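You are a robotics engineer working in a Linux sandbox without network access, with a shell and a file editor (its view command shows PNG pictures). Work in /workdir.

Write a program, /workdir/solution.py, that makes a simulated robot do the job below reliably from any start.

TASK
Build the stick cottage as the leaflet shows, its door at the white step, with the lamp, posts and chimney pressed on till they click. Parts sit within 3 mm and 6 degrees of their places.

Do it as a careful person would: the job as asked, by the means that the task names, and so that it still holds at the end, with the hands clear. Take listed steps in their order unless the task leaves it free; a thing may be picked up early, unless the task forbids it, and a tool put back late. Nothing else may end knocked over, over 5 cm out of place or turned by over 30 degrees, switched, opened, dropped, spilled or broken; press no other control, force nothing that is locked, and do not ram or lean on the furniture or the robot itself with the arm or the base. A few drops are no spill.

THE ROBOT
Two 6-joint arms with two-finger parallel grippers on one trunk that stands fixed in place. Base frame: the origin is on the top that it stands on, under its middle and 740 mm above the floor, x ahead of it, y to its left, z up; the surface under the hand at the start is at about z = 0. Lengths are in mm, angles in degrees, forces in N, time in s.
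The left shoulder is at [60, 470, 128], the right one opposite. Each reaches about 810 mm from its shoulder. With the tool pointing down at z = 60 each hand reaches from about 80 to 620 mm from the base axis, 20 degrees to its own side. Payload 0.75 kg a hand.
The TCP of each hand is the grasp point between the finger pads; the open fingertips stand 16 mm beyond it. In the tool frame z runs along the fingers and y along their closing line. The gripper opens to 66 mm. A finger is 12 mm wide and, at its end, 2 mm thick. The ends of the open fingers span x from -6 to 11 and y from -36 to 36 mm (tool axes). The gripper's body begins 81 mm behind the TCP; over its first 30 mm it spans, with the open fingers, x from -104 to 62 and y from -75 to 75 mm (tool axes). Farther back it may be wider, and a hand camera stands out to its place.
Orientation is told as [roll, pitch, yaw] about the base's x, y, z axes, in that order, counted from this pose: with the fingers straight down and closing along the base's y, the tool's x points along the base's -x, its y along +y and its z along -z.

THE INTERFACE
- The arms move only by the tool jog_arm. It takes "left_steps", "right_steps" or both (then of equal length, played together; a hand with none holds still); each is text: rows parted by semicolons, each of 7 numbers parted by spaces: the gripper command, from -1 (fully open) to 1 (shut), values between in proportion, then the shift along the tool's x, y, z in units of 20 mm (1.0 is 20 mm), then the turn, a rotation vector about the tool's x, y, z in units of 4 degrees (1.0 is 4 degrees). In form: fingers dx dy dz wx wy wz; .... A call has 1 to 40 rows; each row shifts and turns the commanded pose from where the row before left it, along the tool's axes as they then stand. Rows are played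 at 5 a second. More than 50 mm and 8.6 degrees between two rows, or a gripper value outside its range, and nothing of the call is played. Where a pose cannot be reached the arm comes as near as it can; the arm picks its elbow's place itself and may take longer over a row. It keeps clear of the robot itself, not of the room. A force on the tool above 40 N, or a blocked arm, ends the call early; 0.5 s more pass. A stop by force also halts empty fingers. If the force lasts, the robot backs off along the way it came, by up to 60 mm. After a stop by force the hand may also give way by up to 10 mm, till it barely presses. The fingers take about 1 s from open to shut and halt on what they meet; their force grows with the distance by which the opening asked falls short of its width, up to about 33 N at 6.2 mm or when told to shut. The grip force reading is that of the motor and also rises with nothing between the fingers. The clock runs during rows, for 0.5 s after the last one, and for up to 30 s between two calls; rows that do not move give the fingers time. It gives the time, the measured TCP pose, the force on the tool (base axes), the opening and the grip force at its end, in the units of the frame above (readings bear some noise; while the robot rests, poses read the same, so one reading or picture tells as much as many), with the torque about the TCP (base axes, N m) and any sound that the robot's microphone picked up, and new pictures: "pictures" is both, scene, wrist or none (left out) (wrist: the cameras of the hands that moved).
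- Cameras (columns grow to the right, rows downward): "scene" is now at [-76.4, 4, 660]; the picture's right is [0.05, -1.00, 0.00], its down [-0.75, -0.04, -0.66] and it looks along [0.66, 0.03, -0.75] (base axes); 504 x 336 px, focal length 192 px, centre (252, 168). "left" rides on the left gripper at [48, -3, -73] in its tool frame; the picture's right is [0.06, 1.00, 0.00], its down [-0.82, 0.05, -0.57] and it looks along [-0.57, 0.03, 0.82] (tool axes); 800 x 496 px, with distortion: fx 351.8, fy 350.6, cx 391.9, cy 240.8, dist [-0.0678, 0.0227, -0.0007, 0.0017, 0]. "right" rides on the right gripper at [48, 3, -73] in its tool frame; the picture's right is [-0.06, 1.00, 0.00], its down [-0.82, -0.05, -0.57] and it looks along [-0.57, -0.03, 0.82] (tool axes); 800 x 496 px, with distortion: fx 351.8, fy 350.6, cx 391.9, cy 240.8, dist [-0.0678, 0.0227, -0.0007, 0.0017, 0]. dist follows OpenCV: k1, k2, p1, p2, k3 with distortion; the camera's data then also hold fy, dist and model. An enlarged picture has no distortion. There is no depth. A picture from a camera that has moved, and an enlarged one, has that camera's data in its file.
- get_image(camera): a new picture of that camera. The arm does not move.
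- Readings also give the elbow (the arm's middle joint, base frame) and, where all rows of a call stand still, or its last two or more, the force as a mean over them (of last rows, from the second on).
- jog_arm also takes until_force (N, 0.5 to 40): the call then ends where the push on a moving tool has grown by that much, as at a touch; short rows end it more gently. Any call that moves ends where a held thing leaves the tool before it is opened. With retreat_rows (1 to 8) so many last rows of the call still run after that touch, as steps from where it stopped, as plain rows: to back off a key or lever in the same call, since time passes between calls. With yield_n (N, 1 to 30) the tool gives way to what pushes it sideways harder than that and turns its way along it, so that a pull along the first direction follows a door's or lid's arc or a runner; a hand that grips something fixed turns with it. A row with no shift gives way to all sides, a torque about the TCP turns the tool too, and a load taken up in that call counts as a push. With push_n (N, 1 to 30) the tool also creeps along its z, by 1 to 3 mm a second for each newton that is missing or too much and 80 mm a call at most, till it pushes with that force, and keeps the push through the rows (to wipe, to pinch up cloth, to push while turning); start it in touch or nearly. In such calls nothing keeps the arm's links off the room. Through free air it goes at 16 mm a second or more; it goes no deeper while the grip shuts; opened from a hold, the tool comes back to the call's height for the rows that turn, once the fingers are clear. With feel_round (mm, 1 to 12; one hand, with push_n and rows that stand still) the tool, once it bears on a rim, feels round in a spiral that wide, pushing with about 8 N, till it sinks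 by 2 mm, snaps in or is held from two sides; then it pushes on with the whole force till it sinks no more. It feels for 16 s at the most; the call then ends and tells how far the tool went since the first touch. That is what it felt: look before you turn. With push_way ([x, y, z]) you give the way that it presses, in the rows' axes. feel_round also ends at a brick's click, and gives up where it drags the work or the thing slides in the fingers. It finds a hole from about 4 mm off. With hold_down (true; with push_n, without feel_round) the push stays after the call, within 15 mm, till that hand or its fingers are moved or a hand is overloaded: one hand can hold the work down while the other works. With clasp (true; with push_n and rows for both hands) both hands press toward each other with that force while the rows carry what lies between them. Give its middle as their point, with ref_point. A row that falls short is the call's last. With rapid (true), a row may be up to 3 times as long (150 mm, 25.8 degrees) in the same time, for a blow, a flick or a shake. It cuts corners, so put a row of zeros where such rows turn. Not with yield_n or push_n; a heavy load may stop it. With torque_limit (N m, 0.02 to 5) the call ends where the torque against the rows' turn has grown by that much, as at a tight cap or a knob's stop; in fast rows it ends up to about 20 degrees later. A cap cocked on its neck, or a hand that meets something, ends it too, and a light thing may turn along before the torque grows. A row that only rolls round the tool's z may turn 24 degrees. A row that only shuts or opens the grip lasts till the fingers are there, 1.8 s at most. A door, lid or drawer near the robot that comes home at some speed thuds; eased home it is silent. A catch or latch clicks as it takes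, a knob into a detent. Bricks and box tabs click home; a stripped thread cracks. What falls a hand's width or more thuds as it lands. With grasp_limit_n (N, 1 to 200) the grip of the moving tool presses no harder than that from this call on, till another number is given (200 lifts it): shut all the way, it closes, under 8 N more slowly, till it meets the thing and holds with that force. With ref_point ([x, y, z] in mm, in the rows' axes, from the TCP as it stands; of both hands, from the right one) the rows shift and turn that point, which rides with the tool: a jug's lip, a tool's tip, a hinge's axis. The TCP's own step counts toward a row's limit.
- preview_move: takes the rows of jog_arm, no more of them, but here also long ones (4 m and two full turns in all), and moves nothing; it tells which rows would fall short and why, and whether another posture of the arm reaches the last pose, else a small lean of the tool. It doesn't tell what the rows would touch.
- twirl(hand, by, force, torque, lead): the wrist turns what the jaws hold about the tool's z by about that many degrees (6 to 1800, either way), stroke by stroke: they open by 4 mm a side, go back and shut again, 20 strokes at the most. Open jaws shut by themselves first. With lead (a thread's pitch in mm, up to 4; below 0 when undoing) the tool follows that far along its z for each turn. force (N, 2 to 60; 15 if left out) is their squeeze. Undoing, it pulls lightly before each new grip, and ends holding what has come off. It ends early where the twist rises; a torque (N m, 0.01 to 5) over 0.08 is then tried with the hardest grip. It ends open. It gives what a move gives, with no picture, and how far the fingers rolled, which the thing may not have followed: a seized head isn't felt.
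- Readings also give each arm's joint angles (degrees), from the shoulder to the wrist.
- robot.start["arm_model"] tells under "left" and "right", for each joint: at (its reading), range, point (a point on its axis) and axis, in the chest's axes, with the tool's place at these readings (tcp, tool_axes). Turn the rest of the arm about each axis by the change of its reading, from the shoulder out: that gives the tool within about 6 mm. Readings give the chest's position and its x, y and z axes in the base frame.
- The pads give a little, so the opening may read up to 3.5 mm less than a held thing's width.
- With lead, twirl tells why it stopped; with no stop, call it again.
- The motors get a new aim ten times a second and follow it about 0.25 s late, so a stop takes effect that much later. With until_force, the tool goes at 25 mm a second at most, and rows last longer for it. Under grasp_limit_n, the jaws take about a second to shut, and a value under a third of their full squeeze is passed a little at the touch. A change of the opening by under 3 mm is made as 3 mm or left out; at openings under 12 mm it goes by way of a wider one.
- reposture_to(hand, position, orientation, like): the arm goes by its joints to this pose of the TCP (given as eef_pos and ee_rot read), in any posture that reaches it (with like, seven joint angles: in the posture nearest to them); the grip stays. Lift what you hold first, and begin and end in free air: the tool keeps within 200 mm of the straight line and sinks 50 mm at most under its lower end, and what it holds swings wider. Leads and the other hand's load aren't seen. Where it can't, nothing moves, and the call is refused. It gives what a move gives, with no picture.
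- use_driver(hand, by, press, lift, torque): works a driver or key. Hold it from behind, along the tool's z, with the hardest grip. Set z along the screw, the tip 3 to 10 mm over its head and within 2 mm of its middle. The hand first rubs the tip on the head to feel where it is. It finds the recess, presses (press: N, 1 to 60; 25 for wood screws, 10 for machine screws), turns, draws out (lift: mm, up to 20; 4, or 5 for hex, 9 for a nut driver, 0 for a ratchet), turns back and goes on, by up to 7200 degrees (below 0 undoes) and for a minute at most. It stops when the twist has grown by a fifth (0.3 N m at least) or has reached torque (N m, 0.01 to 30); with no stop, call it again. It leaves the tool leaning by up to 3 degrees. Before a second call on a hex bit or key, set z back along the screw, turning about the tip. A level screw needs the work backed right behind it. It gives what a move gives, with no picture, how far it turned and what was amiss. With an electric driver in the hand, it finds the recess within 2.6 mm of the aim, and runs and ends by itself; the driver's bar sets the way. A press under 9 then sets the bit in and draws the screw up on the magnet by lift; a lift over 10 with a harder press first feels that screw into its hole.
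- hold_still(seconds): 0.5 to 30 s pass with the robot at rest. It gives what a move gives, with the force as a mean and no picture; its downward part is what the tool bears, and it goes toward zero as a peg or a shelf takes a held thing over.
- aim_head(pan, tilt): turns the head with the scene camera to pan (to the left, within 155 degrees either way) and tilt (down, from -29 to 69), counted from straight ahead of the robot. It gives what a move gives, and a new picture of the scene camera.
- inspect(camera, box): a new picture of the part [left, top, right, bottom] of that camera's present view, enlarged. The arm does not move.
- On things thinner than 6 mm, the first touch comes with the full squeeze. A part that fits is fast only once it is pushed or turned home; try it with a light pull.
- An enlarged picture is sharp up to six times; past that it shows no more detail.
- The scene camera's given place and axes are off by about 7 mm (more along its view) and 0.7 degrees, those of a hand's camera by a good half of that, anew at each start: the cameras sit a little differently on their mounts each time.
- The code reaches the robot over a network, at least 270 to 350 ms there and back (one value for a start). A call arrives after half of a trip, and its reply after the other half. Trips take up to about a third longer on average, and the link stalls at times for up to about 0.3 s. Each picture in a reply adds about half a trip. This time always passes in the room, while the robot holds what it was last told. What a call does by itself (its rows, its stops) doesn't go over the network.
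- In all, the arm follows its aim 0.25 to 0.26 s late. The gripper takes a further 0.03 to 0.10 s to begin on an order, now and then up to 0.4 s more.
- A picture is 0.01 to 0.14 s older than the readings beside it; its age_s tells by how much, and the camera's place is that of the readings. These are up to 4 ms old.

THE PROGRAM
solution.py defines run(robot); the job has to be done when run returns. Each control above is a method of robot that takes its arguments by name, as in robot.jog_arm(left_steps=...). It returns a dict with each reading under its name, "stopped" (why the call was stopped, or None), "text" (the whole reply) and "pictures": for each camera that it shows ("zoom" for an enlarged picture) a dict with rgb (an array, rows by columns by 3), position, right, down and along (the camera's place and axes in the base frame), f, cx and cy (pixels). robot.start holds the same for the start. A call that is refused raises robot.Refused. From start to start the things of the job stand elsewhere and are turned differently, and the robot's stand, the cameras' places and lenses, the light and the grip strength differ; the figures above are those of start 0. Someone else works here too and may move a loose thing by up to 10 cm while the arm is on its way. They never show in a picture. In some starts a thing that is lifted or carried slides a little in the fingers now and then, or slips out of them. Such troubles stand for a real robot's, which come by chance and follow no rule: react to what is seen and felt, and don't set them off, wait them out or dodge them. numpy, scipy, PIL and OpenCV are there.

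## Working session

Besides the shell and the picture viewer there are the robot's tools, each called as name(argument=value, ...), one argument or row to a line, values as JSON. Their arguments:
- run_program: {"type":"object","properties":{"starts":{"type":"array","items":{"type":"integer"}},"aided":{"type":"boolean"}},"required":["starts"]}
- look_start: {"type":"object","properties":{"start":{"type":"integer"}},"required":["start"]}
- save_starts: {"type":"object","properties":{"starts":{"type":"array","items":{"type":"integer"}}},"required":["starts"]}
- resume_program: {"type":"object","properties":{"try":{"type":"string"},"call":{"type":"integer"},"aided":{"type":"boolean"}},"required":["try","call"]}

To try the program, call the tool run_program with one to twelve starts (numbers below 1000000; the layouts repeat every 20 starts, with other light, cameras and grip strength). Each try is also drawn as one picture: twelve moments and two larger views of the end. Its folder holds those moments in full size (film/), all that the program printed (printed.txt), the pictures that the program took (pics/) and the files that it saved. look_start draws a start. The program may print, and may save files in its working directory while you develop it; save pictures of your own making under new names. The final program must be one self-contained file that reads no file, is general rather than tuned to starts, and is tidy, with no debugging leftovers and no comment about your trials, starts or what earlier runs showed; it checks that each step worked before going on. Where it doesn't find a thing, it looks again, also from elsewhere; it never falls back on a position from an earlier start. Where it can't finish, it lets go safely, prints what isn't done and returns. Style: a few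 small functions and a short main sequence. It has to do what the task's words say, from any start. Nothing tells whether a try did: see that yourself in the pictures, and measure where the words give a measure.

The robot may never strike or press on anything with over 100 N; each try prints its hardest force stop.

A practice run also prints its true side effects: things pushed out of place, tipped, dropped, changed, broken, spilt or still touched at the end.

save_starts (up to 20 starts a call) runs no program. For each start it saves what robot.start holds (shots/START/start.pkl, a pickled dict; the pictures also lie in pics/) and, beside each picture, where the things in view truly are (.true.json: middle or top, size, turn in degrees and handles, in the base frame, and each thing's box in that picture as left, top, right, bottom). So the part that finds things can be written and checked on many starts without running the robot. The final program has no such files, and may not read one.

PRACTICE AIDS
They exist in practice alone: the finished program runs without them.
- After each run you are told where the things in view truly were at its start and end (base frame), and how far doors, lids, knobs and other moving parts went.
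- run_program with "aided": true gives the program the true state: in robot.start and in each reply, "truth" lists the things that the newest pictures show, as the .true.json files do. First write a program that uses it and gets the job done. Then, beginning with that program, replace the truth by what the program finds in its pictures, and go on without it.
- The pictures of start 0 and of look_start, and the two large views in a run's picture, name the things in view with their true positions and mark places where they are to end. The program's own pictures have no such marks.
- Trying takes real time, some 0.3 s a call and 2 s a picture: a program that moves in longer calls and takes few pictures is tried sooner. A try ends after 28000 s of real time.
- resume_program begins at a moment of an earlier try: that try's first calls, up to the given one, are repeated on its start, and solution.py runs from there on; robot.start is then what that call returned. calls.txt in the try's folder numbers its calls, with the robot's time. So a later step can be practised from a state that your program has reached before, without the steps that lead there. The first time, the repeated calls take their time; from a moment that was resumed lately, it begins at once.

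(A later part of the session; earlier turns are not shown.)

```bash
cd /workdir; cat dev/p4_hand.py; cat dev/hooks.py
```

```text
# ---------------------------------------------------------------- arms

JOINTS = [0, 1, 3, 4, 5, 6]
SAG = np.array([0, 0.8, 0.6, 0, 0, 0])
STIFFNESS = np.array([80, 265, 227, 45, 60, 14])
FIRST_DOUBT = np.r_[2, 0.7, 0.7, 3, 3, 3, 15, 15, 2, 0.3, 0.3, 0.5, 1.5, 1.5, 1.5, 0.3, 0.3, 0.3]
LED = np.array([0, 1, 0, 0, 0, 0])
DOWN = frame(np.diag([-1, 1, -1]))
TIP = at(3.3, 0, 16.4)
WIDE = 66


class Trouble(Exception):
    """The job can't go on."""


class Setback(Trouble):
    """Something isn't where it was thought to be; a new look may help."""


def finger_solids(opening, length):
    t, w = length / 37.5, opening / 2
    rims = (-5, 5, w, w + 1.5, 0), (-5 - 12 * t, 5 + 7.6 * t, w + 3 * t, w + 1.5 + 15.8 * t, -length)
    return [[[(x0, side * y0, z), (x1, side * y0, z), (x1, side * y1, z), (x0, side * y1, z)] for x0, x1, y0, y1, z in rims]
            for side in (-1, 1)]


@cache
def gripper(opening):
    """Fingers, slides, body and camera, in the frame of the point between the fingertips."""
    slides = [block(-30, 23, side * (opening / 2 + 3), side * (opening / 2 + 33), -98, -55) for side in (-1, 1)]
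    return Shape(*finger_solids(opening, 60), *slides, block(-107, 59, -75, 75, -130, -98), block(30, 65, -22, 22, -120, -94), spacing=5)


class Chain:
    """The kinematics of one arm, up to the point between the fingertips, in the base frame."""

    def __init__(self, model, chest):
        self.zero, self.range, self.point, self.axis = [np.array(model[key], float)[JOINTS]
                                                        for key in ("at", "range", "point", "axis")]
        self.point += chest
        self.axis /= norm(self.axis, axis=1)[:, None]
        axes = Rotation.from_matrix(np.transpose(model["tool_axes"])).as_matrix()
        self.tip = frame(axes, np.add(model["tcp"], chest)) @ TIP

    def forward(self, angles):
        """The pose, and how it changes with each joint."""
        pose, axes, points = np.eye(4), [], []
        turns = Rotation.from_rotvec(self.axis * (angles - self.zero)[:, None], degrees=True).as_matrix()
        for axis, point, turn in zip(self.axis, self.point, turns):
            axes.append(pose[:3, :3] @ axis)
            points.append(moved(pose, point))
            pose = pose @ frame(turn, point - turn @ point)
        pose = pose @ self.tip
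        return pose, np.radians(np.c_[np.cross(axes, pose[:3, 3] - points), axes].T)

    def solve(self, goal, angles):
        """The joint angles near these that reach the goal, or None."""
        for _ in range(25):
            pose, slope = self.forward(angles)
            miss = np.r_[goal[:3, 3] - pose[:3, 3], Rotation.from_matrix(goal[:3, :3] @ pose[:3, :3].T).as_rotvec()]
            change = np.linalg.lstsq(slope, miss, rcond=None)[0]
            angles = (angles + change / max(1, abs(change).max() / 30)).clip(*self.range.T)
            if abs(change).max() < 0.01:
                return angles
        return None


def eased(count):
    t = np.arange(1, count + 1) / count
    return t - np.sin(2 * np.pi * t) / 4 / np.pi


def rows_for(way, mm, degrees):
    return int(np.ceil(max(norm(way[:3]) / mm, norm(way[3:]) / degrees, 0.01)))


class Hand:
    """One arm with its camera. Its pose is that of the fingertips, in the board's frame. The errors of its
    joint readings, of the board's place and of the gripper's (six each) are learnt from every picture of the grid."""

    def __init__(self, robot, name, base):
        self.robot, self.name, self.base = robot, name, base
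        self.chain = Chain(robot.start["arm_model"][name], robot.start["chest position"])
        self.opening, self.heading, self.aim = WIDE, np.zeros(6), None
        self.other, self.load, self.snaps, self.pops = None, None, 0, 0
        self.errors, self.doubt = np.zeros(18), np.diag(FIRST_DOUBT) ** 2
        self.note(robot.start)
        self.view = View(robot.start["pictures"][name])
        self.view.pose = inv(self.read) @ self.view.read
        fingers, _ = fit(Shape(*finger_solids(WIDE, 37.5)), np.eye(4), [3, 3, 3, 0.3, 0.3, 0.3], [self.view])
        self.eye = inv(fingers) @ self.view.pose

    def note(self, reply):
        self.reply, self.width = reply, reply[self.name + "_gripper_width"]
        turn = Rotation.from_euler("xyz", reply[self.name + "_ee_rot"], degrees=True).as_matrix()
        self.read = frame(turn, reply[self.name + "_eef_pos"]) @ DOWN @ TIP
        joints = np.array(reply[self.name + "_joint angles"])[JOINTS]
        finer = self.chain.solve(self.read, joints)
        self.angles = joints if finer is None else finer

    @property
    def pose(self):
        return self.pose_at(self.angles)

    @property
    def slack(self):
        """How far friction lets each joint trail its aim."""
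        return np.array([0.3, 0.0013 * norm(self.read[:2, 3] - self.chain.point[1, :2]), 0.33, 0.15, 0.2, 0.33])

    def pose_at(self, angles, more_error=0):
        errors = self.errors + more_error
        return twist(errors[6:12]) @ self.base @ self.chain.forward(angles + errors[:6])[0] @ twist(errors[12:])

    def angles_for(self, pose, near=None):
        """The joint angles for a pose, near the given ones or else in the usual posture. None if out of reach."""
        pose = inv(twist(self.errors[6:12]) @ self.base) @ pose @ inv(twist(self.errors[12:]))
        if near is None:
            x, y = pose[:2, 3] - self.chain.point[1, :2]
            waist, yaw = np.degrees([np.arctan2(y, x), np.arctan2(-pose[1, 0], -pose[0, 0])]) * self.chain.axis[0, 2]
            near = np.array([waist, 20, 70, 0, 90, (waist - yaw + 180) % 360 - 180])
        angles = self.chain.solve(pose, near + self.errors[:6])
        return None if angles is None else angles - self.errors[:6]

    def elbow_at(self, pose):
        """How far the elbow is bent with the hand at this pose; below zero if the arm doesn't reach it well."""
        angles = self.angles_for(pose)
        return -1 if angles is None or abs(angles[5]) > 150 or abs(angles[4]) < 15 else angles[2]

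    def raised(self, angles, z):
        """The joint angles with the fingertips taken up to z; at full stretch the shoulder alone does that."""
        pose = self.pose_at(angles)
        rise = max(z - pose[2, 3], 0)
        upright = self.angles_for(at(z=rise) @ pose, angles)
        if upright is not None and upright[2] > 30:
            return upright
        return angles - np.eye(6)[1] * rise / abs(self.chain.forward(angles)[1][2, 1])

    def look(self, things=None):
        """A picture of the hand's camera, whose grid corrects the errors. Its place must be roughly known
        unless there are things to go by."""
        camera = self.pose @ self.eye
        self.view = View(self.robot.get_image(camera=self.name)["pictures"][self.name], camera)
        spread = locate(self.view, things)
        if spread is None: print('      no grid', self.name)  #dbg
        if spread is not None:
            miss = apart(camera, self.view.pose)
            slope = np.array([apart(camera, self.pose_at(self.angles, 0.01 * unit) @ self.eye) for unit in np.eye(18)]).T / 0.01
            weight = inv(slope @ self.doubt @ slope.T + spread + np.diag([0.1] * 3 + [0.03] * 3) ** 2)
            if miss @ weight @ miss > 15: print('      look', self.name, miss, np.sqrt(np.diag(spread)), round(miss @ weight @ miss, 1))  #dbg
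            if miss @ weight @ miss < 80:
                gain = self.doubt @ slope.T @ weight
                self.errors = self.errors + gain @ miss
                self.doubt = self.doubt - gain @ slope @ self.doubt + np.diag([0.012] * 6 + [0] * 12) ** 2
        self.view.pose = self.pose @ self.eye
        return self.view

    def play(self, steps):
        rows = [np.r_[1 - 2 * self.opening / WIDE, s[:3] / 20, s[3:] / 4] for s in steps]
        text = "; ".join(" ".join(f"{value:.5f}" for value in row) for row in rows)
        reply = self.robot.jog_arm(**{self.name + "_steps": text})
        self.note(reply)
        self.other.note(reply)
        self.snaps += reply["text"].count("snap")
        self.pops += reply["text"].count("pop")
        if reply['stopped'] or 'heard' in reply['text']: print('      !!', reply['time'], reply['stopped'], [l for l in reply['text'].split('\n') if 'heard' in l], 'w', self.width)  #dbg

    def grip(self, opening):
        self.opening = opening
        self.play([np.zeros(6)] * 3)

    def drive(self, aims):
        """Plays the changes between these aims of the joints. False if it was stopped."""
        poses = [self.chain.forward(aim - SAG)[0] @ inv(TIP) for aim in aims]
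        self.aim, steps = aims[-1], []
        for start, end in zip(poses, poses[1:]):
            way = step(start, end)
            count = rows_for(way, 45, 8)
            steps += [step(twist(way * i / count), twist(way * (i + 1) / count)) for i in range(count)]
        steps += [np.zeros(6)] * 2
        for first in range(0, len(steps), 40):
            self.play(steps[first:first + 40])
            if self.reply["stopped"]:
                return False
        return True

    def follow(self, path):
        """Moves through these joint angles. A joint that turns is led by its slack; one that doesn't is eased,
        or it would creep."""
        slack = self.slack
        turned, aims = self.angles, [self.angles + slack * self.heading]
        self.heading = self.heading * (abs(np.array(path) - turned).max(0) > 0.06)
        for angles in path:
            moving = abs(angles - turned) > 0.06
            self.heading, turned = np.where(moving, np.sign(angles - turned), self.heading), np.where(moving, angles, turned)
            aims.append(angles + slack * self.heading)
        if not self.drive(aims):
            raise Setback(f"the {self.name} arm was stopped on its way")

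    def swing(self, *stops):
        """Moves by the joints through these angles."""
        path = [self.angles]
        for end in stops:
            start = path[-1]
            path += [start + (end - start) * t for t in eased(rows_for(step(self.pose_at(start), self.pose_at(end)), 25, 5))]
        self.follow(path[1:])

    def path(self, poses):
        path = [self.angles]
        for pose in poses:
            path.append(self.angles_for(pose, path[-1]))
            if path[-1] is None:
                raise Trouble(f"the {self.name} arm does not reach that far")
        return path[1:]

    def go(self, *goals, pace):
        """Moves along straight lines, by about pace mm or degrees a row."""
        poses = [self.pose]
        for goal in goals:
            start, way = poses[-1], step(poses[-1], goal)
            poses += [start @ twist(way * t) for t in eased(rows_for(way, pace, pace))]
        self.follow(self.path(poses[1:]))

    def come_in(self, goal, way):
        """Backs off and eases in to the goal along way, every joint from the side that it will go on from.
        Friction then leaves the same error each time, which a second call takes out."""
        end, back = self.path([goal, at(*-12 * np.array(way)) @ goal])
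        back = back - end
        aside = np.where(back > 0.3, 0.7, -0.7)
        out = [self.angles + back / 2, end + back + aside / 2, end + back + aside, end + back + aside]
        self.follow(out + [end + back * t ** 1.6 + aside * max(1.25 * t - 0.25, 0) ** 1.6 for t in np.linspace(0.9, 0, 10)])

    def push(self, forces, point):
        """Bends the joints' springs so that a point of the hand pushes with each of these forces (N) in turn."""
        pose, slope = self.chain.forward(self.angles + self.errors[:6])
        slope = slope[:3] + np.cross(slope[3:].T, pose[:3, :3] @ point).T
        bend = np.degrees(np.degrees(slope) / 1000 / STIFFNESS)
        lead = np.outer(np.sign(np.array(forces)[:, 2]), np.sign(bend[2]) * self.slack * LED)
        self.heading = np.zeros(6)
        self.drive([self.aim, *(self.angles + lead + np.array(forces) @ bend)])

    def press(self, force, point):
        """A short push straight down; a long one would let things creep sideways."""
        self.push([(0, 0, -force * share) for share in (0.3, 0.7, 1, 1, 1, 0.4, 0)], point)

    def stir(self, force, point):
        """Pulls to all sides in turn while pushing down lightly."""
        turn = np.linspace(0, 4 * np.pi, 17)
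        size = force * np.minimum(turn, turn[::-1]).clip(0, 1)
        self.push(np.c_[size * np.cos(turn), size * np.sin(turn), np.full(17, -3)], point)


# ---------------------------------------------------------------- dev hooks
import pickle
np.set_printoptions(precision=2, suppress=True, linewidth=200)
LOG = []
def overlay(view,items,others=(),scale=1,crop=None,size=None):
    I=cv2.resize(view.rgb.astype(np.uint8),None,fx=scale,fy=scale,interpolation=cv2.INTER_CUBIC); allp=[]
    for (shape,pose),col in zip(items,[(0,255,0),(255,0,255),(0,255,255),(255,255,0)]*6):
        P=moved(pose,shape.points); eye=view.pose[:3,3]; ok=~shape.hides(pose,eye,P)
        for o,pl in others: ok&=~o.hides(pl,eye,P)
        px=view.pixels(P); ok&=view.inside(px); allp.append(px[ok])
        for u in px[ok]: cv2.circle(I,tuple(int(round(x)) for x in ((u+.5)*scale-.5)*16),int(14*max(1,scale/2.5)),col,-1,cv2.LINE_AA,4)
    if crop and len(allp[0]):
        lo,hi=allp[0].min(0),allp[0].max(0); c=(lo+hi)/2*scale; r=max(hi-lo)*scale/2+crop*scale
        I=cv2.getRectSubPix(I,(int(2*r),int(2*r)),tuple(float(x) for x in c))
    if size: I=cv2.resize(I,(size,int(size*I.shape[0]/I.shape[1])),interpolation=cv2.INTER_AREA)
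    return I
def snap(name,I): cv2.imwrite(name+'.png',I[...,::-1])
def six(p): return step(np.eye(4),p)
def state(tag,h):
    r=h.reply; extra=[l for l in r['text'].split('\n') if not l.startswith(('left_','right_','time','chest','head')) and 'joints allow' not in l]
    print(f"{tag} t={r['time']} {six(h.pose)[:3]} rot {six(h.pose@inv(DOWN))[3:]} F {r[h.name+'_contact_force']} w {h.width} g {r[h.name+'_grasp_force']} elbow {h.angles[2]:.0f}",r['stopped'] or '',' | '.join(extra)[:300])
VERBOSE = False
COUNT = [0]
def keep(name, views, items, others=()):
    COUNT[0] += 1
    I = [overlay(v, items, others) for v in views]
    I = [cv2.resize(i, (int(i.shape[1] * 496 / i.shape[0]), 496)) for i in I]
    cv2.imwrite(f'k{COUNT[0]:03d}_{name.replace(" ", "_")}.jpg', np.hstack(I)[..., ::-1], [1, 88])
def dump(name, view, pose, others):
    COUNT[0] += 1
    d = {**view.__dict__, 'slopes': None, 'blue': None, 'rgb': view.rgb.astype(np.uint8)}
    pickle.dump((name, d, pose, [(s.solids, p) for s, p in others]), open(f'd{COUNT[0]:03d}_{name.replace(" ", "_")}.pkl', 'wb'))
def truth(site, keys):
    T = site.robot.get_image(camera='scene').get('truth', [])
    print('  truth', [(t['name'], t['centre'], t['yaw'], t['tilt']) for t in T if any(k in t['name'] for k in keys)])
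def pack(view):
    return {**{k: view.__dict__[k] for k in ('focal', 'lens', 'dist', 'pose')}, 'rgb': cv2.imencode('.jpg', view.rgb.astype(np.uint8), [1, 96])[1]}
SETS = []
def collect(tag, site, part, views):
    SETS.append(dict(tag=tag, name=part.name, views=[pack(v) for v in views], pose=part.pose, base=part.base.name, plot=site.plot.pose,
                     parts=[(p.name, p.pose) for p in site.parts], built=list(site.built), hands=[(h.name, round(h.width), h.pose) for h in site.hands.values()], grasp=part.grasp, hand=part.hand))
    if tag == 'final': pickle.dump(SETS, open('sets.pkl', 'wb'))
def unpack(d):
    pic = dict(rgb=cv2.imdecode(d['rgb'], 1), f=d['focal'], fy=d['lens'][1, 1], cx=d['lens'][0, 2], cy=d['lens'][1, 2], dist=d['dist'], right=[1, 0, 0], down=[0, 1, 0], along=[0, 0, 1], position=[0, 0, 0])
    return View(pic, d['pose'])
def save_state(site, tag):
    t = site.robot.hold_still(seconds=0.5)['time']
    print('  STATE', tag, t)
    pickle.dump(dict(time=t, parts={p.name: (p.pose, p.place, p.grasp, p.held) for p in site.parts}, built=list(site.built), scene=pack(site.scene),
                     hands={n: {k: getattr(h, k) for k in ('errors', 'doubt', 'eye', 'base', 'heading', 'opening', 'snaps', 'pops', 'chain', 'name')} | {'chain': h.chain.__dict__} for n, h in site.hands.items()}),
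                open(f'state_{tag.replace(" ", "_")}.pkl', 'wb'))
def load_state(robot, d):
    site = Site.__new__(Site); site.robot, site.parts, site.built = robot, kit(), []
    site.plot, *site.todo = site.parts
    for p in site.parts:
        if p.name in d['parts']: p.pose, p.place, p.grasp, p.held = d['parts'][p.name]
    for name, place in d['built']:
        p = next(p for p in site.todo if p.name == name); p.place = place; site.add(p)
    site.scene, site.hands, reply = unpack(d['scene']), {}, robot.hold_still(seconds=0.5)
    for n, v in d['hands'].items():
        h = site.hands[n] = Hand.__new__(Hand); h.__dict__.update(v); h.robot = robot
        h.chain = Chain.__new__(Chain); h.chain.__dict__.update(v['chain']); h.note(reply); h.load = None
        if len(h.errors) == 9: h.errors = np.r_[h.errors, np.zeros(9)]; h.doubt = np.diag(FIRST_DOUBT / 3) ** 2
        h.aim = h.angles + h.slack * h.heading
    site.hands['left'].other, site.hands['right'].other = site.hands['right'], site.hands['left']
    if site.todo and site.todo[0].held is not None: site.hands[site.todo[0].hand].load = site.todo[0]; site.todo[0].home = site.todo[0].pose
    for h in site.hands.values(): h.look()
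    return site
def torques(h):
    slope = np.degrees(h.chain.forward(h.angles)[1])
    force, torque = h.reply[h.name + "_contact_force"], h.reply[h.name + "_torque"]
    torque = torque - np.cross(h.read[:3, :3] @ TIP[:3, 3] / 1000, force)
    return force @ slope[:3] / 1000 + torque @ slope[3:]
```

```bash
cd /workdir; cat dev/p5_site.py
```

```text
# ---------------------------------------------------------------- the kit and the site

class Kind:
    """How a kind of part is held and put in: the point and the width that the fingers take, how far their tips
    reach past it, the turn after which it looks the same, how deep it goes into its seat, the height under which
    the seat has surely caught it, and if it clicks."""

    def __init__(self, shape, point, width, reach, same, depth, caught, clicks=False, across=0):
        self.shape, self.width, self.depth, self.caught, self.clicks = shape, width, depth, caught, clicks
        self.turns, self.point, self.reach = range(0, 360, same), point, reach
        self.yaws = range(across, 360, min(same, 180))

    def grasp(self, yaw, lean):
        return at(*self.point, yaw) @ twist([0, 0, 0, 0, -lean, 0]) @ DOWN @ at(z=self.reach)


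class Part:
    """pose is where it is, and home where it was taken from. place is where it goes, seen from the part that is
    its base. grasp is the planned pose of the fingertips on it, and held its pose as seen from them."""

    def __init__(self, name, kind, hand, start, base=None, place=None):
        self.name, self.kind, self.shape, self.hand = name, kind, kind.shape, hand
        self.pose, self.base, self.place = at(*start, BOARD_TOP), base, place
        self.home = self.grasp = self.held = None

    @property
    def goal(self):
        return self.base.pose @ self.place


def kit():
    """The plot, and then the parts in the leaflet's order."""
    lamp = Kind(LAMP, (0, 0, 12.5), 40, 5, same=30, depth=5, caught=8, clicks=True)
    post = Kind(POST, (0, 0, 64), 16, 8, same=90, depth=10, caught=6, clicks=True)
    wall = Kind(WALL, (0, 0, 58), 4, 8, same=180, depth=70, caught=64)
    door = Kind(WALL, (0, 0, 58), 4, 8, same=360, depth=70, caught=64)
    cover = Kind(ROOF, (0, 5, 54), 6, 5, same=360, depth=7, caught=4, across=90)
    stack = Kind(CHIMNEY, (0, 0, 18), 18, 8, same=90, depth=9, caught=6.5, clicks=True)
    corners = {"back right": (45, -45), "front right": (-45, -45), "back left": (45, 45), "front left": (-45, 45)}
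    plot = Part("plot", Kind(PLOT, None, 0, 0, same=360, depth=0, caught=0), None, (0, 0))
    roof = Part("roof", cover, "right", (45, -195), plot, at(0, 0, 75))
    return [plot,
            Part("lamp", lamp, "right", (-90, -150), plot, at(0, 0, 14)),
            *[Part(name + " post", post, "left", rack, plot, at(*corners[name], 4)) for name, rack in zip(corners, POST_RACKS)],
            Part("plain wall", wall, "left", WALL_RACKS[0], plot, at(45, 0, 14, -90)),
            Part("left window wall", wall, "left", WALL_RACKS[1], plot, at(0, 45, 14)),
            Part("right window wall", wall, "right", WALL_RACKS[2], plot, at(0, -45, 14, 180)),
            Part("door wall", door, "right", WALL_RACKS[3], plot, at(-45, 0, 14, 90)),
            roof,
            Part("chimney", stack, "right", (-90, -235), roof, at(0, -31, 51))]


def find_board(scene):
    """The board's place in the base frame, roughly: the rectangle around the largest patch of blue."""
    patches = cv2.connectedComponents(cv2.dilate(scene.blue.astype(np.uint8), np.ones((15, 15))))[1] * scene.blue
    pixels = np.argwhere(patches == 1 + np.bincount(patches.ravel())[1:].argmax())[:, ::-1]
    middle, _, yaw = cv2.minAreaRect(scene.on_level(pixels, BOARD_TOP)[:, :2].astype(np.float32))
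    return at(*middle, 0, (yaw + 45) % 90 - 45)


class Site:
    """What stands where on the board, and the cameras and hands around it."""

    def __init__(self, robot):
        self.robot, self.parts = robot, kit()
        self.plot, *self.todo = self.parts
        self.built = []  #dbg
        self.scene = View(robot.start["pictures"]["scene"])
        board = find_board(self.scene)
        self.scene.pose = inv(board) @ self.scene.read
        self.hands = {name: Hand(robot, name, inv(board)) for name in ("left", "right")}
        self.hands["left"].other, self.hands["right"].other = self.hands["right"], self.hands["left"]

    def survey(self):
        """Finds where the three cameras stand over the board."""
        for hand in self.hands.values():
            hand.look(self.things())
        for hand in self.hands.values():
            self.stand_by(hand)
            hand.look(self.things())
        for radius in (150, 220, 110):
            closer = enlarge(self.robot, "scene", self.scene, self.plot.pose[:3, 3], radius)
            if locate(closer, self.things()) is not None:
                print('scene', radius, step(self.scene.pose, closer.pose))  #dbg
                self.scene.pose = closer.pose
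                return
        raise Trouble("the board's grid is not made out")

    @property
    def clicks(self):
        """How many clicks have taken and not let go again."""
        return sum(hand.snaps - hand.pops for hand in self.hands.values())

    def things(self, but=None):
        return [(RACKS, at())] + [(part.shape, part.pose) for part in self.parts if part is not but]

    def grippers(self, but=None):
        return [(gripper(round(hand.width)), hand.pose) for hand in self.hands.values() if hand is not but]

    def around(self, part):
        """All that may hide this part."""
        return self.things(part) + self.grippers()

    def gap(self, points, hand, part=None):
        """How far the points are from the board, the other hand and all things but this part."""
        return min(points[:, 2].min() - BOARD_TOP, *[shape.gap(pose, points) for shape, pose in self.things(part) + self.grippers(hand)])

    def travel(self, hand, goal):
        """Goes up, across and down to the goal, high enough to clear everything with what the hand holds."""
        points = gripper(round(hand.width)).points
        if hand.load:
            points = np.vstack([points, moved(hand.load.held, hand.load.shape.points)])
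        end = hand.angles_for(goal)
        if end is None:
            raise Trouble(f"the {hand.name} arm does not reach that far")
        for z in range(90, 300, 8):
            across = np.linspace(hand.raised(hand.angles, z), hand.raised(end, z), 25)
            swept = (moved(hand.pose_at(angles), points) for angles in across)
            if all(each[:, 2].min() > 85 and self.gap(each, hand, hand.load) > 12 for each in swept):
                break
        if z > 290: print('      no clear way')  #dbg
        hand.swing(across[0], across[-1], end)

    def stand_by(self, hand):
        """Parks a hand on its own side, from where its camera watches the plot."""
        side = 1 if hand.name == "left" else -1
        park = at(0, 280 * side, 190 if hand.load else 150, -90 * side) @ twist([0, 0, 0, 0, -20, 0]) @ DOWN
        if norm(step(hand.pose, park)) > 20:
            self.travel(hand, park)
            if hand.load:
                hand.load.pose = hand.pose @ hand.load.held
            else:
                hand.grip(WIDE)
            hand.look()

    def views(self, hand, centre):
        """Pictures of a point from the working hand, the other hand and the head."""
        hand.other.view.pose = hand.other.pose @ hand.other.eye
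        return [hand.look(), enlarge(self.robot, hand.other.name, hand.other.view, centre, 95),
                enlarge(self.robot, "scene", self.scene, centre, 95)]

    def track(self, part, views):
        """Follows the plot or the roof, which slide at a touch."""
        fits = []
        for doubt in (2, 5, 8):
            fits.append(fit(part.shape, part.pose, [doubt, doubt, 0.01, 0.01, 0.01, 0.8 + doubt / 3], views, self.around(part)))
            if fits[-1][1] > 0.6:
                break
        pose, share = max(fits, key=lambda each: each[1])
        print('     plot', part.name, step(at(), pose)[[0, 1, 5]], len(fits), round(share, 2))  #dbg
        if share < 0.4:
            raise Setback(f"the {part.name} is not where it was")
        part.pose = level(pose, part.pose[2, 3])

    def spot(self, hand, part, doubt):
        """Measures a part that lies before the hand's camera."""
        view, others = hand.look(), self.around(part)
        pose, share = fit(part.shape, part.pose, [doubt, doubt, 0.3, 0.5, 0.5, doubt], [view], others)
        wrong = misfit(view, part.shape, pose, others)
        print('  seen', step(part.pose, pose), round(share, 2), round(wrong, 3))  #dbg
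        if share < 0.4 or wrong > 0.05:
            raise Setback("it is not where it was")
        part.pose = pose
        collect('spot', self, part, [view])  #dbg

    def outlooks(self, hand, centre):
        """Wide pictures around a point: from the head, from the parked hand and from the hand above it."""
        self.stand_by(hand)
        yield enlarge(self.robot, "scene", self.scene, centre, 170)
        yield hand.look()
        self.travel(hand, at(*centre[:2] - [60, 0], 210) @ DOWN)
        yield hand.look()

    def find(self, hand, part):
        """Looks for a part on the board around its last place."""
        home = level(part.pose, BOARD_TOP)
        turns = [home @ at(yaw=yaw) for yaw in range(0, part.kind.turns.step, 15)]
        for view in self.outlooks(hand, home[:3, 3]):
            views, others = [view, hand.look()], self.around(part)
            fits = [fit(part.shape, pose, [3, 3, 0.01, 0.01, 0.01, 5], views, others) for pose in search(view, part.shape, turns, others)]
            print('  find', part.name, [(step(at(), p)[[0, 1, 5]], round(s, 2)) for p, s in fits])  #dbg
            dump('find ' + part.name, view, home, others)  #dbg
            pose, share = max(fits, key=lambda each: each[1], default=(None, 0))
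            if share > 0.45:
                part.pose = level(pose, BOARD_TOP)
                return
        raise Trouble(f"the {part.name} is not seen standing on the board")

    def add(self, part):
        """From now on the part moves with its base, unless it is to bear another."""
        self.todo.remove(part)
        self.built.append((part.name, part.place))  #dbg
        if all(other.base is not part for other in self.todo):
            self.parts.remove(part)
            part.base.shape = Shape(*part.base.shape.solids, *[moved(part.place, solid) for solid in part.shape.solids])
```

```bash
cd /workdir; cat dev/p6_job.py
```

```text
# ---------------------------------------------------------------- the job

def plan(site, hand, part):
    """The most upright grasp with which the arm reaches the part and its place, and the place as it is then turned."""
    kind = part.kind
    for lean in range(0, 60, 5):
        found = []
        for grasp in (kind.grasp(yaw, lean) for yaw in kind.yaws):
            start = part.pose @ grasp
            if hand.elbow_at(at(z=55) @ start) < 35 or site.gap(moved(start, gripper(kind.width + 20).points), hand, part) < 4:
                continue
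            for place in (part.place @ at(yaw=turn) for turn in kind.turns):
                end = part.base.pose @ place @ grasp
                elbow = hand.elbow_at(at(z=kind.depth + 16) @ end)
                if elbow >= 40 and site.gap(moved(end, gripper(kind.width + 12).points), hand, part) > 1:
                    found.append((norm(step(start, end)[3:]) / 90 + end[0, 0] + start[0, 0] / 2 - elbow / 30, grasp, place))
        if found:
            print('=====', part.name, 'lean', lean, 't', hand.reply['time'])  #dbg
            return min(found, key=lambda each: each[0])[1:]
    raise Trouble("the arm reaches it with no grasp")


def check_grip(hand, part):
    if not max(part.kind.width - 4, 0.6) < hand.width < part.kind.width + 2:
        raise Setback("it is not in the fingers")


def descend(hand, goal, height):
    """Settles at this height over the goal, and goes straight down to it."""
    for _ in range(4):
        hand.come_in(at(z=height) @ goal, (0, 0, -1))
        miss = apart(hand.pose, goal)
        if norm(miss[:2]) < 1.2:
            break
    hand.go(at(z=miss[2]) @ hand.pose, pace=6)


def take(site, hand, part):
    """Picks the part up and notes how it sits in the fingers."""
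    part.grasp, part.place = plan(site, hand, part)
    hand.grip(part.kind.width + 20)
    height = part.shape.corners[:, 2].max() - part.grasp[2, 3] + 10
    site.travel(hand, at(z=height + 10) @ part.pose @ part.grasp)
    site.spot(hand, part, 3)
    descend(hand, part.pose @ part.grasp, height)
    site.spot(hand, part, 1)
    print('  at grasp', step(part.pose @ part.grasp, hand.pose))  #dbg
    hand.grip(0)
    check_grip(hand, part)
    part.home = part.pose
    part.pose = fit(part.shape, part.pose, [1.5, 1.5, 0.3, 1, 1, 1.5], [hand.look()], site.around(part))[0]
    hand.load, part.held = part, inv(hand.pose) @ part.pose
    print('  held', step(inv(part.grasp), part.held), 'w', hand.width)  #dbg
    hand.go(at(z=20) @ hand.pose, pace=6)


def release(hand):
    """Opens the fingers a little and draws them back."""
    hand.grip(hand.load.kind.width + 12)
    hand.load = None
    hand.go(hand.pose @ at(z=-45), pace=8)


def measure(site, hand, part, slide=2):
    """Looks where the part's base is, and how the part has slid and turned between the flat pads."""
    check_grip(hand, part)
    part.pose = hand.pose @ part.held
    views = site.views(hand, moved(part.pose, [0, 0, 10]))
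    site.track(part.base, views)
    pads = at(z=-part.kind.reach)
    slid = step(pads, part.held @ part.grasp @ pads) * [1, 0.5, 1, 0, 1, 0]
    expected = hand.pose @ pads @ twist(slid) @ inv(part.grasp @ pads)
    fits = []
    for doubt in ([slide, 0.5, slide, 0.6, 3, 0.6], [5, 0.5, 5, 0.6, 7, 0.6]):
        fits.append(fit(part.shape, expected, doubt, views, site.around(part), part.grasp @ pads))
        if fits[-1][1] > 0.5:
            break
    part.pose, share = max(fits, key=lambda each: each[1])
    print('     held change', step(hand.pose @ part.held, part.pose), round(share, 2), len(fits))  #dbg
    keep(part.name, views, [(part.shape, part.pose), (part.base.shape, part.base.pose)], site.around(part))  #dbg
    collect('measure' if slide > 1 else 'in', site, part, views)  #dbg
    part.held = inv(hand.pose) @ part.pose


def off_by(hand, part):
    """How far the held part is from its place, by the arm's readings."""
    return apart(part.goal, hand.pose @ part.held)


def way_in(part):
    """The poses through which a part goes into the mouth of its seat. A wall goes in corner by corner."""
    top = part.goal @ at(z=part.kind.depth)
    if part.shape is not WALL:
        return [top @ at(z=4), top @ at(z=-7)]
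    side = 1 if part.held[0, 0] > 0 else -1
    tilted = [top @ twist([side * x, 0, z, 0, side * 5, 0]) @ at(-side * 40.5) for x, z in ((39, 4), (41.2, -8))]
    return [*tilted, top @ at(z=-12)]


def line_up(site, hand, part):
    """Brings the part just over its seat, till the cameras find it there."""
    def miss():
        return apart(hand.pose @ part.held, way_in(part)[0])

    way = apart(*way_in(part)[:2])[:3]
    change = miss()
    for attempt in range(16):
        hand.come_in(shifted(hand.pose @ part.held, change) @ inv(part.held), way / norm(way))
        limit = np.array([1, 1, 3, 1.3, 1.3, 1.3]) * (0.6 + 0.03 * attempt) * (1 if part.shape in (WALL, ROOF) else 1.4)
        print('   by reading', miss())  #dbg
        if attempt == 0 or (abs(miss()) < limit).all():
            measure(site, hand, part)
            print('   by sight  ', miss())  #dbg
            if attempt and (abs(miss()) < limit).all():
                return
        change = miss() * np.where(abs(miss()) > limit, np.where(abs(miss()) > 2 * limit, 1, 0.75), [0.5, 0.5, 0.5, 0, 0, 0])
    raise Setback("the hand does not settle over its seat")


def enter(site, hand, part):
    """Lowers the lined-up part into the mouth of its seat, and stirs it if it hangs on the edge. True if it is in."""
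    if part.name == 'chimney': save_state(site, 'lined')  #dbg
    first, *rest = way_in(part)
    off = at(z=first[2, 3] - part.pose[2, 3]) @ part.pose @ inv(first)
    hand.go(*[off @ pose @ inv(part.held) for pose in rest], pace=2.5)
    print('  in', off_by(hand, part))  #dbg
    for force in (2, 3):
        if off_by(hand, part)[2] > part.kind.caught and part.base is site.plot:
            hand.stir(force, part.held[:3, 3])
            print('  STIRRED', off_by(hand, part))  #dbg
    measure(site, hand, part, slide=0.2)
    print('  in by sight', off_by(hand, part))  #dbg
    if part.shape is WALL:
        ends = moved(inv(part.goal) @ part.pose, [(-40.5, 0, 0), (40.5, 0, 0)])
        print('  ends', ends.ravel())  #dbg
        return abs(ends[:, 1]).max() < 2.2 and ends[:, 2].max() < part.kind.depth - 4
    return off_by(hand, part)[2] < part.kind.caught


def send_home(site, hand, part):
    """Takes the part from the mouth of its seat to the bottom. True if it is there; one that clicks has to be heard."""
    if part.shape is WALL:
        hand.go(part.goal @ at(z=1) @ inv(part.held), pace=5)
    print('  down', off_by(hand, part))  #dbg
    if not part.kind.clicks:
        return off_by(hand, part)[2] < 4
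    if part.name == 'chimney': save_state(site, 'in')  #dbg
    snaps, wanted = hand.snaps, site.clicks + 1
    for force in (5, 15, 18, 21, 24, 27, 27):
        if site.clicks < wanted:
            hand.press(force, part.held[:3, 3])
            print('  press', force, off_by(hand, part))  #dbg
    return hand.snaps > snaps


def put(site, hand, part):
    """Carries the held part to its place, seats it and lets go."""
    site.travel(hand, at(z=8) @ way_in(part)[0] @ inv(part.held))
    for _ in range(6):
        check_grip(hand, part)
        line_up(site, hand, part)
        if enter(site, hand, part) and send_home(site, hand, part):
            part.pose = part.goal
            return release(hand)
        print('  AGAIN')  #dbg
        hand.go(at(z=part.kind.depth + 10 - off_by(hand, part)[2]) @ hand.pose, pace=4)
    raise Trouble("it does not go into its seat")


def confirm(site, hand, part):
    """Whether the part, now let go, sits at its place."""
    views = site.views(hand, moved(part.pose, [0, 0, 30]))
    site.track(part.base, views)
    pose, share = fit(part.shape, part.goal, [1.5, 1.5, 2, 1.5, 1.5, 2], views, site.around(part))
    miss = step(part.goal, pose)
    print('  FINAL', part.name, miss, round(share, 2))  #dbg
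    keep(part.name + ' final', views, [(part.shape, pose), (part.base.shape, part.base.pose)], site.around(part))  #dbg
    collect('final', site, part, views)  #dbg
    if part.kind.clicks or share > 0.4 and norm(miss[:3]) < 3.5 and norm(miss[3:]) < 5:
        part.pose = part.goal
        return True
    if share < 0.4:
        raise Setback("it is not seen at its place")
    part.pose = pose
    return False


def recover(site, hand, part):
    """After a setback: looks for the part's base if the part is still held, and else for the part."""
    try:
        check_grip(hand, part)
    except Setback:
        hand.load = None
        hand.grip(part.kind.width + 20)
    truth(site, (part.name.split()[-1], 'plot'))  #dbg
    if not hand.load:
        return site.find(hand, part)
    site.stand_by(hand)
    try:
        site.track(part.base, site.views(hand, part.base.pose[:3, 3]))
    except Setback:
        site.find(hand, site.plot)


def build_in(site, part):
    hand = site.hands[part.hand]
    site.stand_by(hand.other)
    for _ in range(5):
        try:
            if not hand.load:
                take(site, hand, part)
            put(site, hand, part)
            if confirm(site, hand, part):
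                return site.add(part)
        except Setback as setback:
            print(f"Looking again, for with the {part.name} {setback}.")
            recover(site, hand, part)
    raise Trouble("it could not be put in place")


def clear_away(site, hand):
    """Sets what the hand still holds down where it came from, and parks the hand."""
    if hand.load:
        goal = hand.load.home @ inv(hand.load.held)
        site.travel(hand, at(z=30) @ goal)
        descend(hand, goal, 18)
        release(hand)
    site.stand_by(hand)


def run(robot):
    site = Site(robot)
    try:
        site.survey()
        while site.todo:
            build_in(site, site.todo[0])
    except (Trouble, robot.Refused) as trouble:
        print(f"Stopped at the {site.todo[0].name}: {trouble}. Not built in:", ", ".join(part.name for part in site.todo))
    for hand in site.hands.values():
        with suppress(Trouble, robot.Refused):
            clear_away(site, hand)
    print('CLICKS', site.clicks, 't', hand.reply['time'])  #dbg
```

```bash
cd /workdir; for f in /tmp/lk.py /tmp/lk2.py /tmp/lb.py /tmp/s11.py /tmp/al.py dev/off.py lg py; do echo "#### $f"; cat $f; done; ls /tmp/looks_*; ls runs | tail -30
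```

```text
#### /tmp/lk.py
exec(open('/workdir/dev/off.py').read())
import json,glob,os
from PIL import Image
for run in sys.argv[1:]:
    st=pickle.load(open(f"/workdir/shots/{run.split('start')[1]}/start.pkl",'rb'))
    class R: start=st
    site=Site(R); out={}
    for name,h in site.hands.items():
        mount=inv(h.read)@h.view.read; rows=[]
        for f in sorted(glob.glob(f'/workdir/runs/{run}/pics/*_{name}.json')):
            pic=json.load(open(f))
            if 'dist' not in pic or not any(pic['dist']): continue
            pic['rgb']=np.array(Image.open(f[:-4]+'png').convert('RGB'))
            v=View(pic); a=h.chain.solve(v.read@inv(mount),h.angles)
            if a is None: continue
            h.angles=a; cam=h.pose@h.eye; v.pose=cam
            sp=locate(v,site.things() if len(rows)<3 else None)
            if sp is None: continue
            miss=apart(cam,v.pose)
            slope=np.array([apart(cam,h.pose_at(h.angles,0.01*u)@h.eye) for u in np.eye(18)]).T/0.01
            w=inv(slope@h.doubt@slope.T+sp+np.diag([0.2]*3+[0.06]*3)**2)
            if miss@w@miss>400: continue
            g=h.doubt@slope.T@w; h.errors=h.errors+g@miss; h.doubt=h.doubt-g@slope@h.doubt+np.diag([0.03]*3+[0.1]*3+[0.3]*3+[0]*9)**2
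            rows.append((os.path.basename(f)[:3],a.copy(),v.pose.copy(),sp))
        out[name]=dict(rows=rows,base=h.base,eye=h.eye,chain=h.chain.__dict__,errors=h.errors[:9])
        print(run,name,len(rows),h.errors)
    pickle.dump(out,open(f'/tmp/looks_{run}.pkl','wb'))
#### /tmp/lk2.py
exec(open('/workdir/dev/off.py').read())
def load(run,name):
    d=pickle.load(open(f'/tmp/looks_{run}.pkl','rb'))[name]; c=Chain.__new__(Chain); c.__dict__.update(d['chain']); return d,c
RUNS='036_start1 036_start2 036_start6 028_start4 028_start15 025_start3'.split()
DATA=[]
for run in RUNS:
  for name in('left','right'):
    d,c=load(run,name); f=lambda a,e:twist(e[6:12])@d['base']@c.forward(a+e[:6])[0]@twist(e[12:])@d['eye']
    e0=np.r_[d['errors'],np.zeros(9)]; L=[]
    for n,a,p,sp in d['rows']:
        cam=f(a,e0); A=np.array([apart(cam,f(a,e0+.01*u)) for u in np.eye(18)]).T/.01
        # effect of a camera error on a point 130 mm ahead and one 300 mm ahead
        L.append((a,A,apart(cam,p)+A@e0,sp,p[:3,2]))
    DATA.append(L)
def run_filter(P0,q,travel,R):
    pre=[];post=[];ll=0;chis=[]
    for L in DATA:
        x=np.zeros(18);P=np.diag(np.array(P0,float)**2);last=L[0][0]
        for i,(a,A,y,sp,ax) in enumerate(L):
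            way=min(norm(a-last)/60,1);last=a
            P=P+np.diag(np.array(q)**2+way*np.array(travel)**2)
            S=A@P@A.T+sp+np.diag(R)**2;m=y-A@x;W=inv(S);K=P@A.T@W;x=x+K@m;P=P-K@A@P;r=y-A@x
            if i>1:
                chi=m@W@m;chis.append(chi);ll+=min(chi,60)+np.linalg.slogdet(S)[1]
                pre.append(norm(m[:3]+np.cross(np.radians(m[3:]),ax*110)));post.append([norm(r[:3]+np.cross(np.radians(r[3:]),ax*k)) for k in(110,300)])
    return f'll {ll/len(chis):.2f} chi {np.percentile(chis,[50,90,99,100])} pre {np.percentile(pre,[50,90,99])} post110 {np.percentile(np.array(post)[:,0],[50,90,99])} post300 {np.percentile(np.array(post)[:,1],[50,90,99])}'
J=[2,.7,.7,3,3,3];z=[0]*6
print('old   ',run_filter(J+[15,15,1,0,0,0]+z,[.01]*3+[.03]*3+[.1]*3+[0]*9,[0]*18,[.2]*3+[.06]*3))
print('eye   ',run_filter(J+[15,15,1,0,0,0]+[1.5]*3+[.3]*3,[.01]*3+[.03]*3+[.1]*3+[0]*9,[0]*18,[.2]*3+[.06]*3))
B=J+[15,15,2,.3,.3,.5]+[1.5]*3+[.3]*3
print('tilt  ',run_filter(B,[.01]*3+[.03]*3+[.1]*3+[0]*9,[0]*18,[.2]*3+[.06]*3))
for q in(0.005,0.02):
  for t,t2 in((0,0),(.02,.1),(.05,.1),(.1,.1),(.05,.3),(.05,0)):
    for R in((.05,.01),(.1,.03)):
        print(q,t,t2,R,run_filter(B,[q]*6+[0]*12,[t/2]*3+[t]*3+[t2]*3+[0]*9,[R[0]]*3+[R[1]]*3))
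#### /tmp/lb.py
exec(open('/tmp/lk2.py').read().split('RUNS=')[0])
run,name=sys.argv[1:3]
d,c=load(run,name); f=lambda a,e:twist(e[6:12])@d['base']@c.forward(a+e[:6])[0]@twist(e[12:])@d['eye']
e=np.r_[d['errors'],np.zeros(9)]; wt=np.ones(len(d['rows']))
for it in range(8):
    H=np.diag(FIRST_DOUBT**-2.);g=-e/FIRST_DOUBT**2;res=[]
    for w,(n,a,p,sp) in zip(wt,d['rows']):
        cam=f(a,e); A=np.array([apart(cam,f(a,e+.01*u)) for u in np.eye(18)]).T/.01; m=apart(cam,p); W=inv(sp+np.diag([.1]*3+[.03]*3)**2)
        H+=w*A.T@W@A;g+=w*A.T@W@m;res.append((m,m@W@m))
    e=e+np.linalg.solve(H,g)
    if it>1: wt=np.array([1/(1+x/20) for _,x in res])
print(e)
for (n,a,p,sp),(m,x) in list(zip(d['rows'],res))[:int(sys.argv[3])]: print(n,a.round(0),m,round(x))
print('chi',np.percentile([x for _,x in res],[50,90,100]))
#### /tmp/s11.py
exec(open('/workdir/dev/off.py').read())
import json
from PIL import Image
st=pickle.load(open("/workdir/shots/11/start.pkl",'rb'))
class R: start=st
site=Site(R); h=site.hands['left']; print(six(inv(h.base)))
f='/workdir/runs/040_start11/pics/001_left.json'; pic=json.load(open(f)); pic['rgb']=np.array(Image.open(f[:-4]+'png').convert('RGB'))
v=View(pic,h.pose@h.eye); p0=v.pose.copy(); locate(v,site.things()); print(apart(p0,v.pose),v.share)
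I=overlay(v,site.things()); snap('/tmp/v',np.vstack([I,(v.blue[...,None]*np.array([255,255,255])).astype(np.uint8)]))
spots,warmth=v.samples(14)
for j in range(-2,3):
    print([int(np.sum((abs((b:=spots[warmth<.15]+[i*20,j*20,0])[:,:2])>BOARD_HALF).any(1)|cover(v.pose[:3,3]+[i*20,j*20,0],b,site.things()))) for i in range(-2,3)])
#### /tmp/al.py
exec(open('/workdir/dev/off.py').read())
import time
SH=lambda n:{'plot':PLOT,'lamp':LAMP,'post':POST,'wall':WALL,'roof':ROOF,'chimney':CHIMNEY}[n.split()[-1]]
def hands(s): return [(gripper(w),p) for _,w,p in s['hands']]
def shape_of(s,name):
    if name!='plot': return SH(name)
    return Shape(*PLOT.solids,*[moved(p,so) for n,p in s['built'] if n not in('roof','chimney') for so in SH(n).solids])
def around(s,but): return hands(s)+[(RACKS,at())]+[(shape_of(s,n),p) for n,p in s['parts'] if n!=but]
for run in sys.argv[1:]:
  print('###',run); last=None
  for s in sets(run):
    if s['tag']!='measure': continue
    if s['name']==last and last!='chimney': continue
    last=s['name']
    V=[unpack(v) for v in s['views']]; sh=shape_of(s,s['base']); pose=dict(s['parts'])[s['base']]; O=around(s,s['base']); out=''
    for v in V:
        pivot=inv(pose)@frame(v.pose[:3,:3],moved(pose,sh.corners.mean(0)))
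        s0=fit(sh,pose,[.01]*6,[v],O)[1]
        p,s1=fit(sh,pose,[1.5,1.5,.01,.01,.01,.01],[v],O,pivot)
        out+=f' | {step(pose@pivot,p@pivot)[:2]} {s0:.2f}>{s1:.2f}'.ljust(30)
        v.pose=pose@inv(p)@v.pose
    part=SH(s['name']); pads=s['grasp']@at(z=-8)
    p,s2=fit(part,s['pose'],[2,.5,2,.6,3,.6],V,around(s,s['name']),pads)
    print(s['name'][:12].ljust(12),out,'part',apart(s['pose'],p),round(s2,2))
#### dev/off.py
# offline helpers
import sys; sys.path.insert(0,'/workdir/dev')
from v1 import *
def sets(run): return pickle.load(open(f'/workdir/runs/{run}/sets.pkl','rb'))
#### lg
#!/bin/bash
# condensed log
python3 - "$@" <<'P'
import sys,re
for d in sys.argv[1:]:
    print('#####',d); n=0; m=0; out=''
    for l in open(f'/workdir/runs/{d}/printed.txt'):
        l=re.sub(r'\s+',' ',l).replace('[ ','[').strip()
        if l.startswith('by reading'): n+=1; continue
        if l.startswith('by sight'): m+=1; continue
        if l.startswith('plot'):
            if float(l.split()[-1])<0.6: out+=' {'+l+'}'
            continue
        if l.startswith('held change'):
            v=[float(x) for x in re.findall(r'-?\d+\.\d*',l)]
            if max(map(abs,v[:6]))>1.8 or v[6]<0.55: out+=' {'+l+'}'
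            continue
        if n: out+=f' <{n}/{m}>'; n=m=0
        l=re.sub(r'-?\d+\.\d+',lambda x:x.group() if l.startswith(('seen','FINAL','held','plot')) and ']' not in l[x.end():] else f'{float(x.group()):.1f}',l)
        if l.startswith('====='): print(out); out=l[6:]+':'; continue
        if l.startswith('seen'): out+=' seen'+l.split(']')[1]; continue
        if l.startswith(('at grasp','in by','STATE','held [','ends')) : continue
        if l.startswith(('press','ease')):
            v=[float(x) for x in re.findall(r'-?\d+\.\d*',l)]
            out+=' p'+l.split()[1]+(f'({v[0]:.1f},{v[1]:.1f},{v[2]:.1f})' if max(map(abs,v[:3]))>2 else ''); continue
        if l.startswith('!!'): out+=' !'+re.sub(r"!! \S+ (None )?|\['heard: |'\] w.*",'',l); continue
        if l.startswith('down'):
            if 'wall' in out[:20]: out+=' '+' '.join(l.split()[:4])+']'
            continue
        if l.startswith(('in [','STIRRED')): out+=' '+' '.join(l.split()[:4])+']'; continue
        if l.startswith('FINAL'): out+=' FINAL '+l[l.index('['):]; continue
        out+=' | '+(l[:200] if not l.startswith('held') else l.split(']')[1])
    print(out)
P
#### py
#!/bin/bash
PYTHONPATH=$PYTHONPATH:/workdir/dev:/workdir exec python3 "$@"
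/tmp/looks_025_start3.pkl
/tmp/looks_028_start15.pkl
/tmp/looks_028_start4.pkl
/tmp/looks_036_start1.pkl
/tmp/looks_036_start2.pkl
/tmp/looks_036_start6.pkl
/tmp/looks_040_start10.pkl
/tmp/looks_040_start7.pkl
/tmp/looks_040_start8.pkl
/tmp/looks_040_start9.pkl
023_start15
023_start3
023_start4
024_start15
024_start3
025_start15
025_start3
025_start4
026_start4
027_start15
028_start15
028_start4
029_start4
030_start4
031_start4
032_start15
033_start15
034_start15
035_start4
036_start1
036_start2
036_start6
037_start1
038_start1
039_start1
040_start10
040_start11
040_start7
040_start8
040_start9
```

```bash
cd /workdir; head -40 runs/040_start11/printed.txt | cut -c1-250; ls runs/040_start11 | head -30; ls shots | head -80; ls shots/11 shots/11/pics
```

```text
      look left [-11.05   7.39  -1.58  -0.36  -0.02   0.8 ] [0.38 0.34 0.29 0.1  0.08 0.04] 30.5
      look left [20.4   0.06 -0.13 -0.02  0.06  0.05] [0.36 0.31 0.27 0.09 0.08 0.04] 4577.2
scene 150 [-8.6  -7.43 11.14 -0.45  0.38  0.16]
===== lamp lean 10 t 18.3
  seen [ 0.27  0.16  0.22  0.15 -0.01  0.25] 0.62 0.0
  seen [ 0.06  0.08  0.13 -0.    0.03  0.04] 0.68 0.0
  at grasp [ 0.31  0.35  0.1  -0.23  0.04 -0.14]
  held [ 0.01 -0.15  0.52  0.01  0.06 -0.19] w 38.2
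   by reading [ 0.96  0.14  3.69 -0.11 -0.25  0.07]
     plot plot [ 0.05 -0.18 -0.02] 1 0.79
     held change [-0.07 -0.01 -0.13 -0.14  0.    0.19] 0.45 2
   by sight   [ 2.57 -1.19  3.08  0.03 -0.28 -0.15]
   by reading [-0.56 -1.67 -2.94 -0.25 -0.2  -0.11]
   by reading [-0.47 -0.16 -1.4  -0.08  0.12 -0.04]
     plot plot [ 0.08 -0.11  0.  ] 1 0.79
     held change [-0.03  0.   -0.03 -0.09  0.06 -0.03] 0.39 2
   by sight   [-0.39 -0.16 -1.42  0.01  0.05  0.01]
  in [ 0.15  0.85  1.34  0.22 -0.05  0.17]
     plot plot [-0.01  0.05  0.  ] 1 0.76
     held change [ 0.33  0.07 -0.15  0.22 -0.41  0.02] 0.41 2
  in by sight [ 0.76  0.77  1.32  0.45 -0.49  0.19]
  down [ 0.76  0.77  1.32  0.45 -0.49  0.19]
  press 5 [ 0.37  0.37  1.55  0.45 -0.27  0.41]
      !! 74.7 None ['heard: snap'] w 38.2
  press 15 [-0.15 -0.13  0.57  0.17  0.03  0.6 ]
     plot plot [-0.71 -0.31  0.05] 1 0.82
  FINAL lamp [ 0.08 -0.13  0.51 -0.33  0.23 -0.15] 0.41
===== back right post lean 20 t 87.7
      look left [-7.92 -3.76 -1.42  0.    0.07  0.03] [0.25 0.26 0.24 0.09 0.06 0.04] 79.6
  seen [-3.79 -2.31  0.02 -0.05 -0.28  0.78] 0.39 0.43
Looking again, for with the back right post it is not where it was.
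  truth [('cottage plot', [363.0, 30.0, 29.0], -90.0, 0), ('grooved post', [319.0, 155.0, 59.0], -90.0, 0), ('grooved post', [409.0, 155.0, 59.0], -90.0, 0), ('grooved post', [319.0, 210.0, 59.0], -90.0, 0), ('grooved post', [409.0, 210.0, 59.0], -90
      look left [ 0.28 -0.13  0.35 -0.15 -0.14  0.05] [0.37 0.36 0.31 0.1  0.08 0.05] 23.1
  find back right post [(array([ 41.32, 124.64,   8.7 ]), np.float64(0.55)), (array([ 41.93, 125.99,  17.22]), np.float64(0.49)), (array([ 44.24, 125.07,  40.83]), np.float64(0.36)), (array([ 43.93, 126.95,  72.61]), np.float64(0.39)), (array([ 46.08
===== back right post lean 25 t 102.6
      look left [-0.35 -0.58 -2.41 -0.07  0.03  0.35] [0.28 0.23 0.2  0.04 0.1  0.03] 96.8
  seen [ 4.93  0.6   0.24  0.21  0.39 -7.01] 0.73 0.002
      look left [ 1.39  1.02 -2.74 -0.01 -0.03  0.34] [0.18 0.14 0.17 0.03 0.09 0.03] 109.9
  seen [-2.41 -2.09  0.74 -0.14 -0.07 -1.13] 0.69 0.008
  at grasp [-2.06  1.95  2.4  -0.62  0.04 -0.91]
calls.txt
d005_find_back_right_post.pkl
film
film.png
k001_lamp.jpg
k002_lamp.jpg
k003_lamp.jpg
k004_lamp_final.jpg
k006_back_right_post.jpg
k007_back_right_post.jpg
k008_back_right_post.jpg
k009_back_right_post.jpg
k010_back_right_post.jpg
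k011_back_right_post.jpg
k012_back_right_post.jpg
k013_back_right_post.jpg
k014_back_right_post.jpg
k015_back_right_post.jpg
k016_back_right_post.jpg
k017_back_right_post.jpg
k018_back_right_post.jpg
k019_back_right_post.jpg
k020_back_right_post.jpg
k021_back_right_post.jpg
k022_back_right_post.jpg
k023_back_right_post.jpg
k024_back_right_post.jpg
k025_back_right_post.jpg
k026_back_right_post.jpg
k027_back_right_post.jpg
0
1
10
1040
1041
1042
1043
1044
1045
1046
1047
1048
1049
1050
1051
1052
1053
1054
1055
1056
1057
1058
1059
11
12
13
14
15
16
17
18
19
2
20
21
22
23
24
25
26
27
28
29
3
30
31
32
33
34
35
36
37
38
39
4
5
6
7
8
9
shots/11:
pics
start.pkl

shots/11/pics:
000_left.json
000_left.png
000_left.true.json
000_right.json
000_right.png
000_right.true.json
000_scene.json
000_scene.png
000_scene.true.json
```

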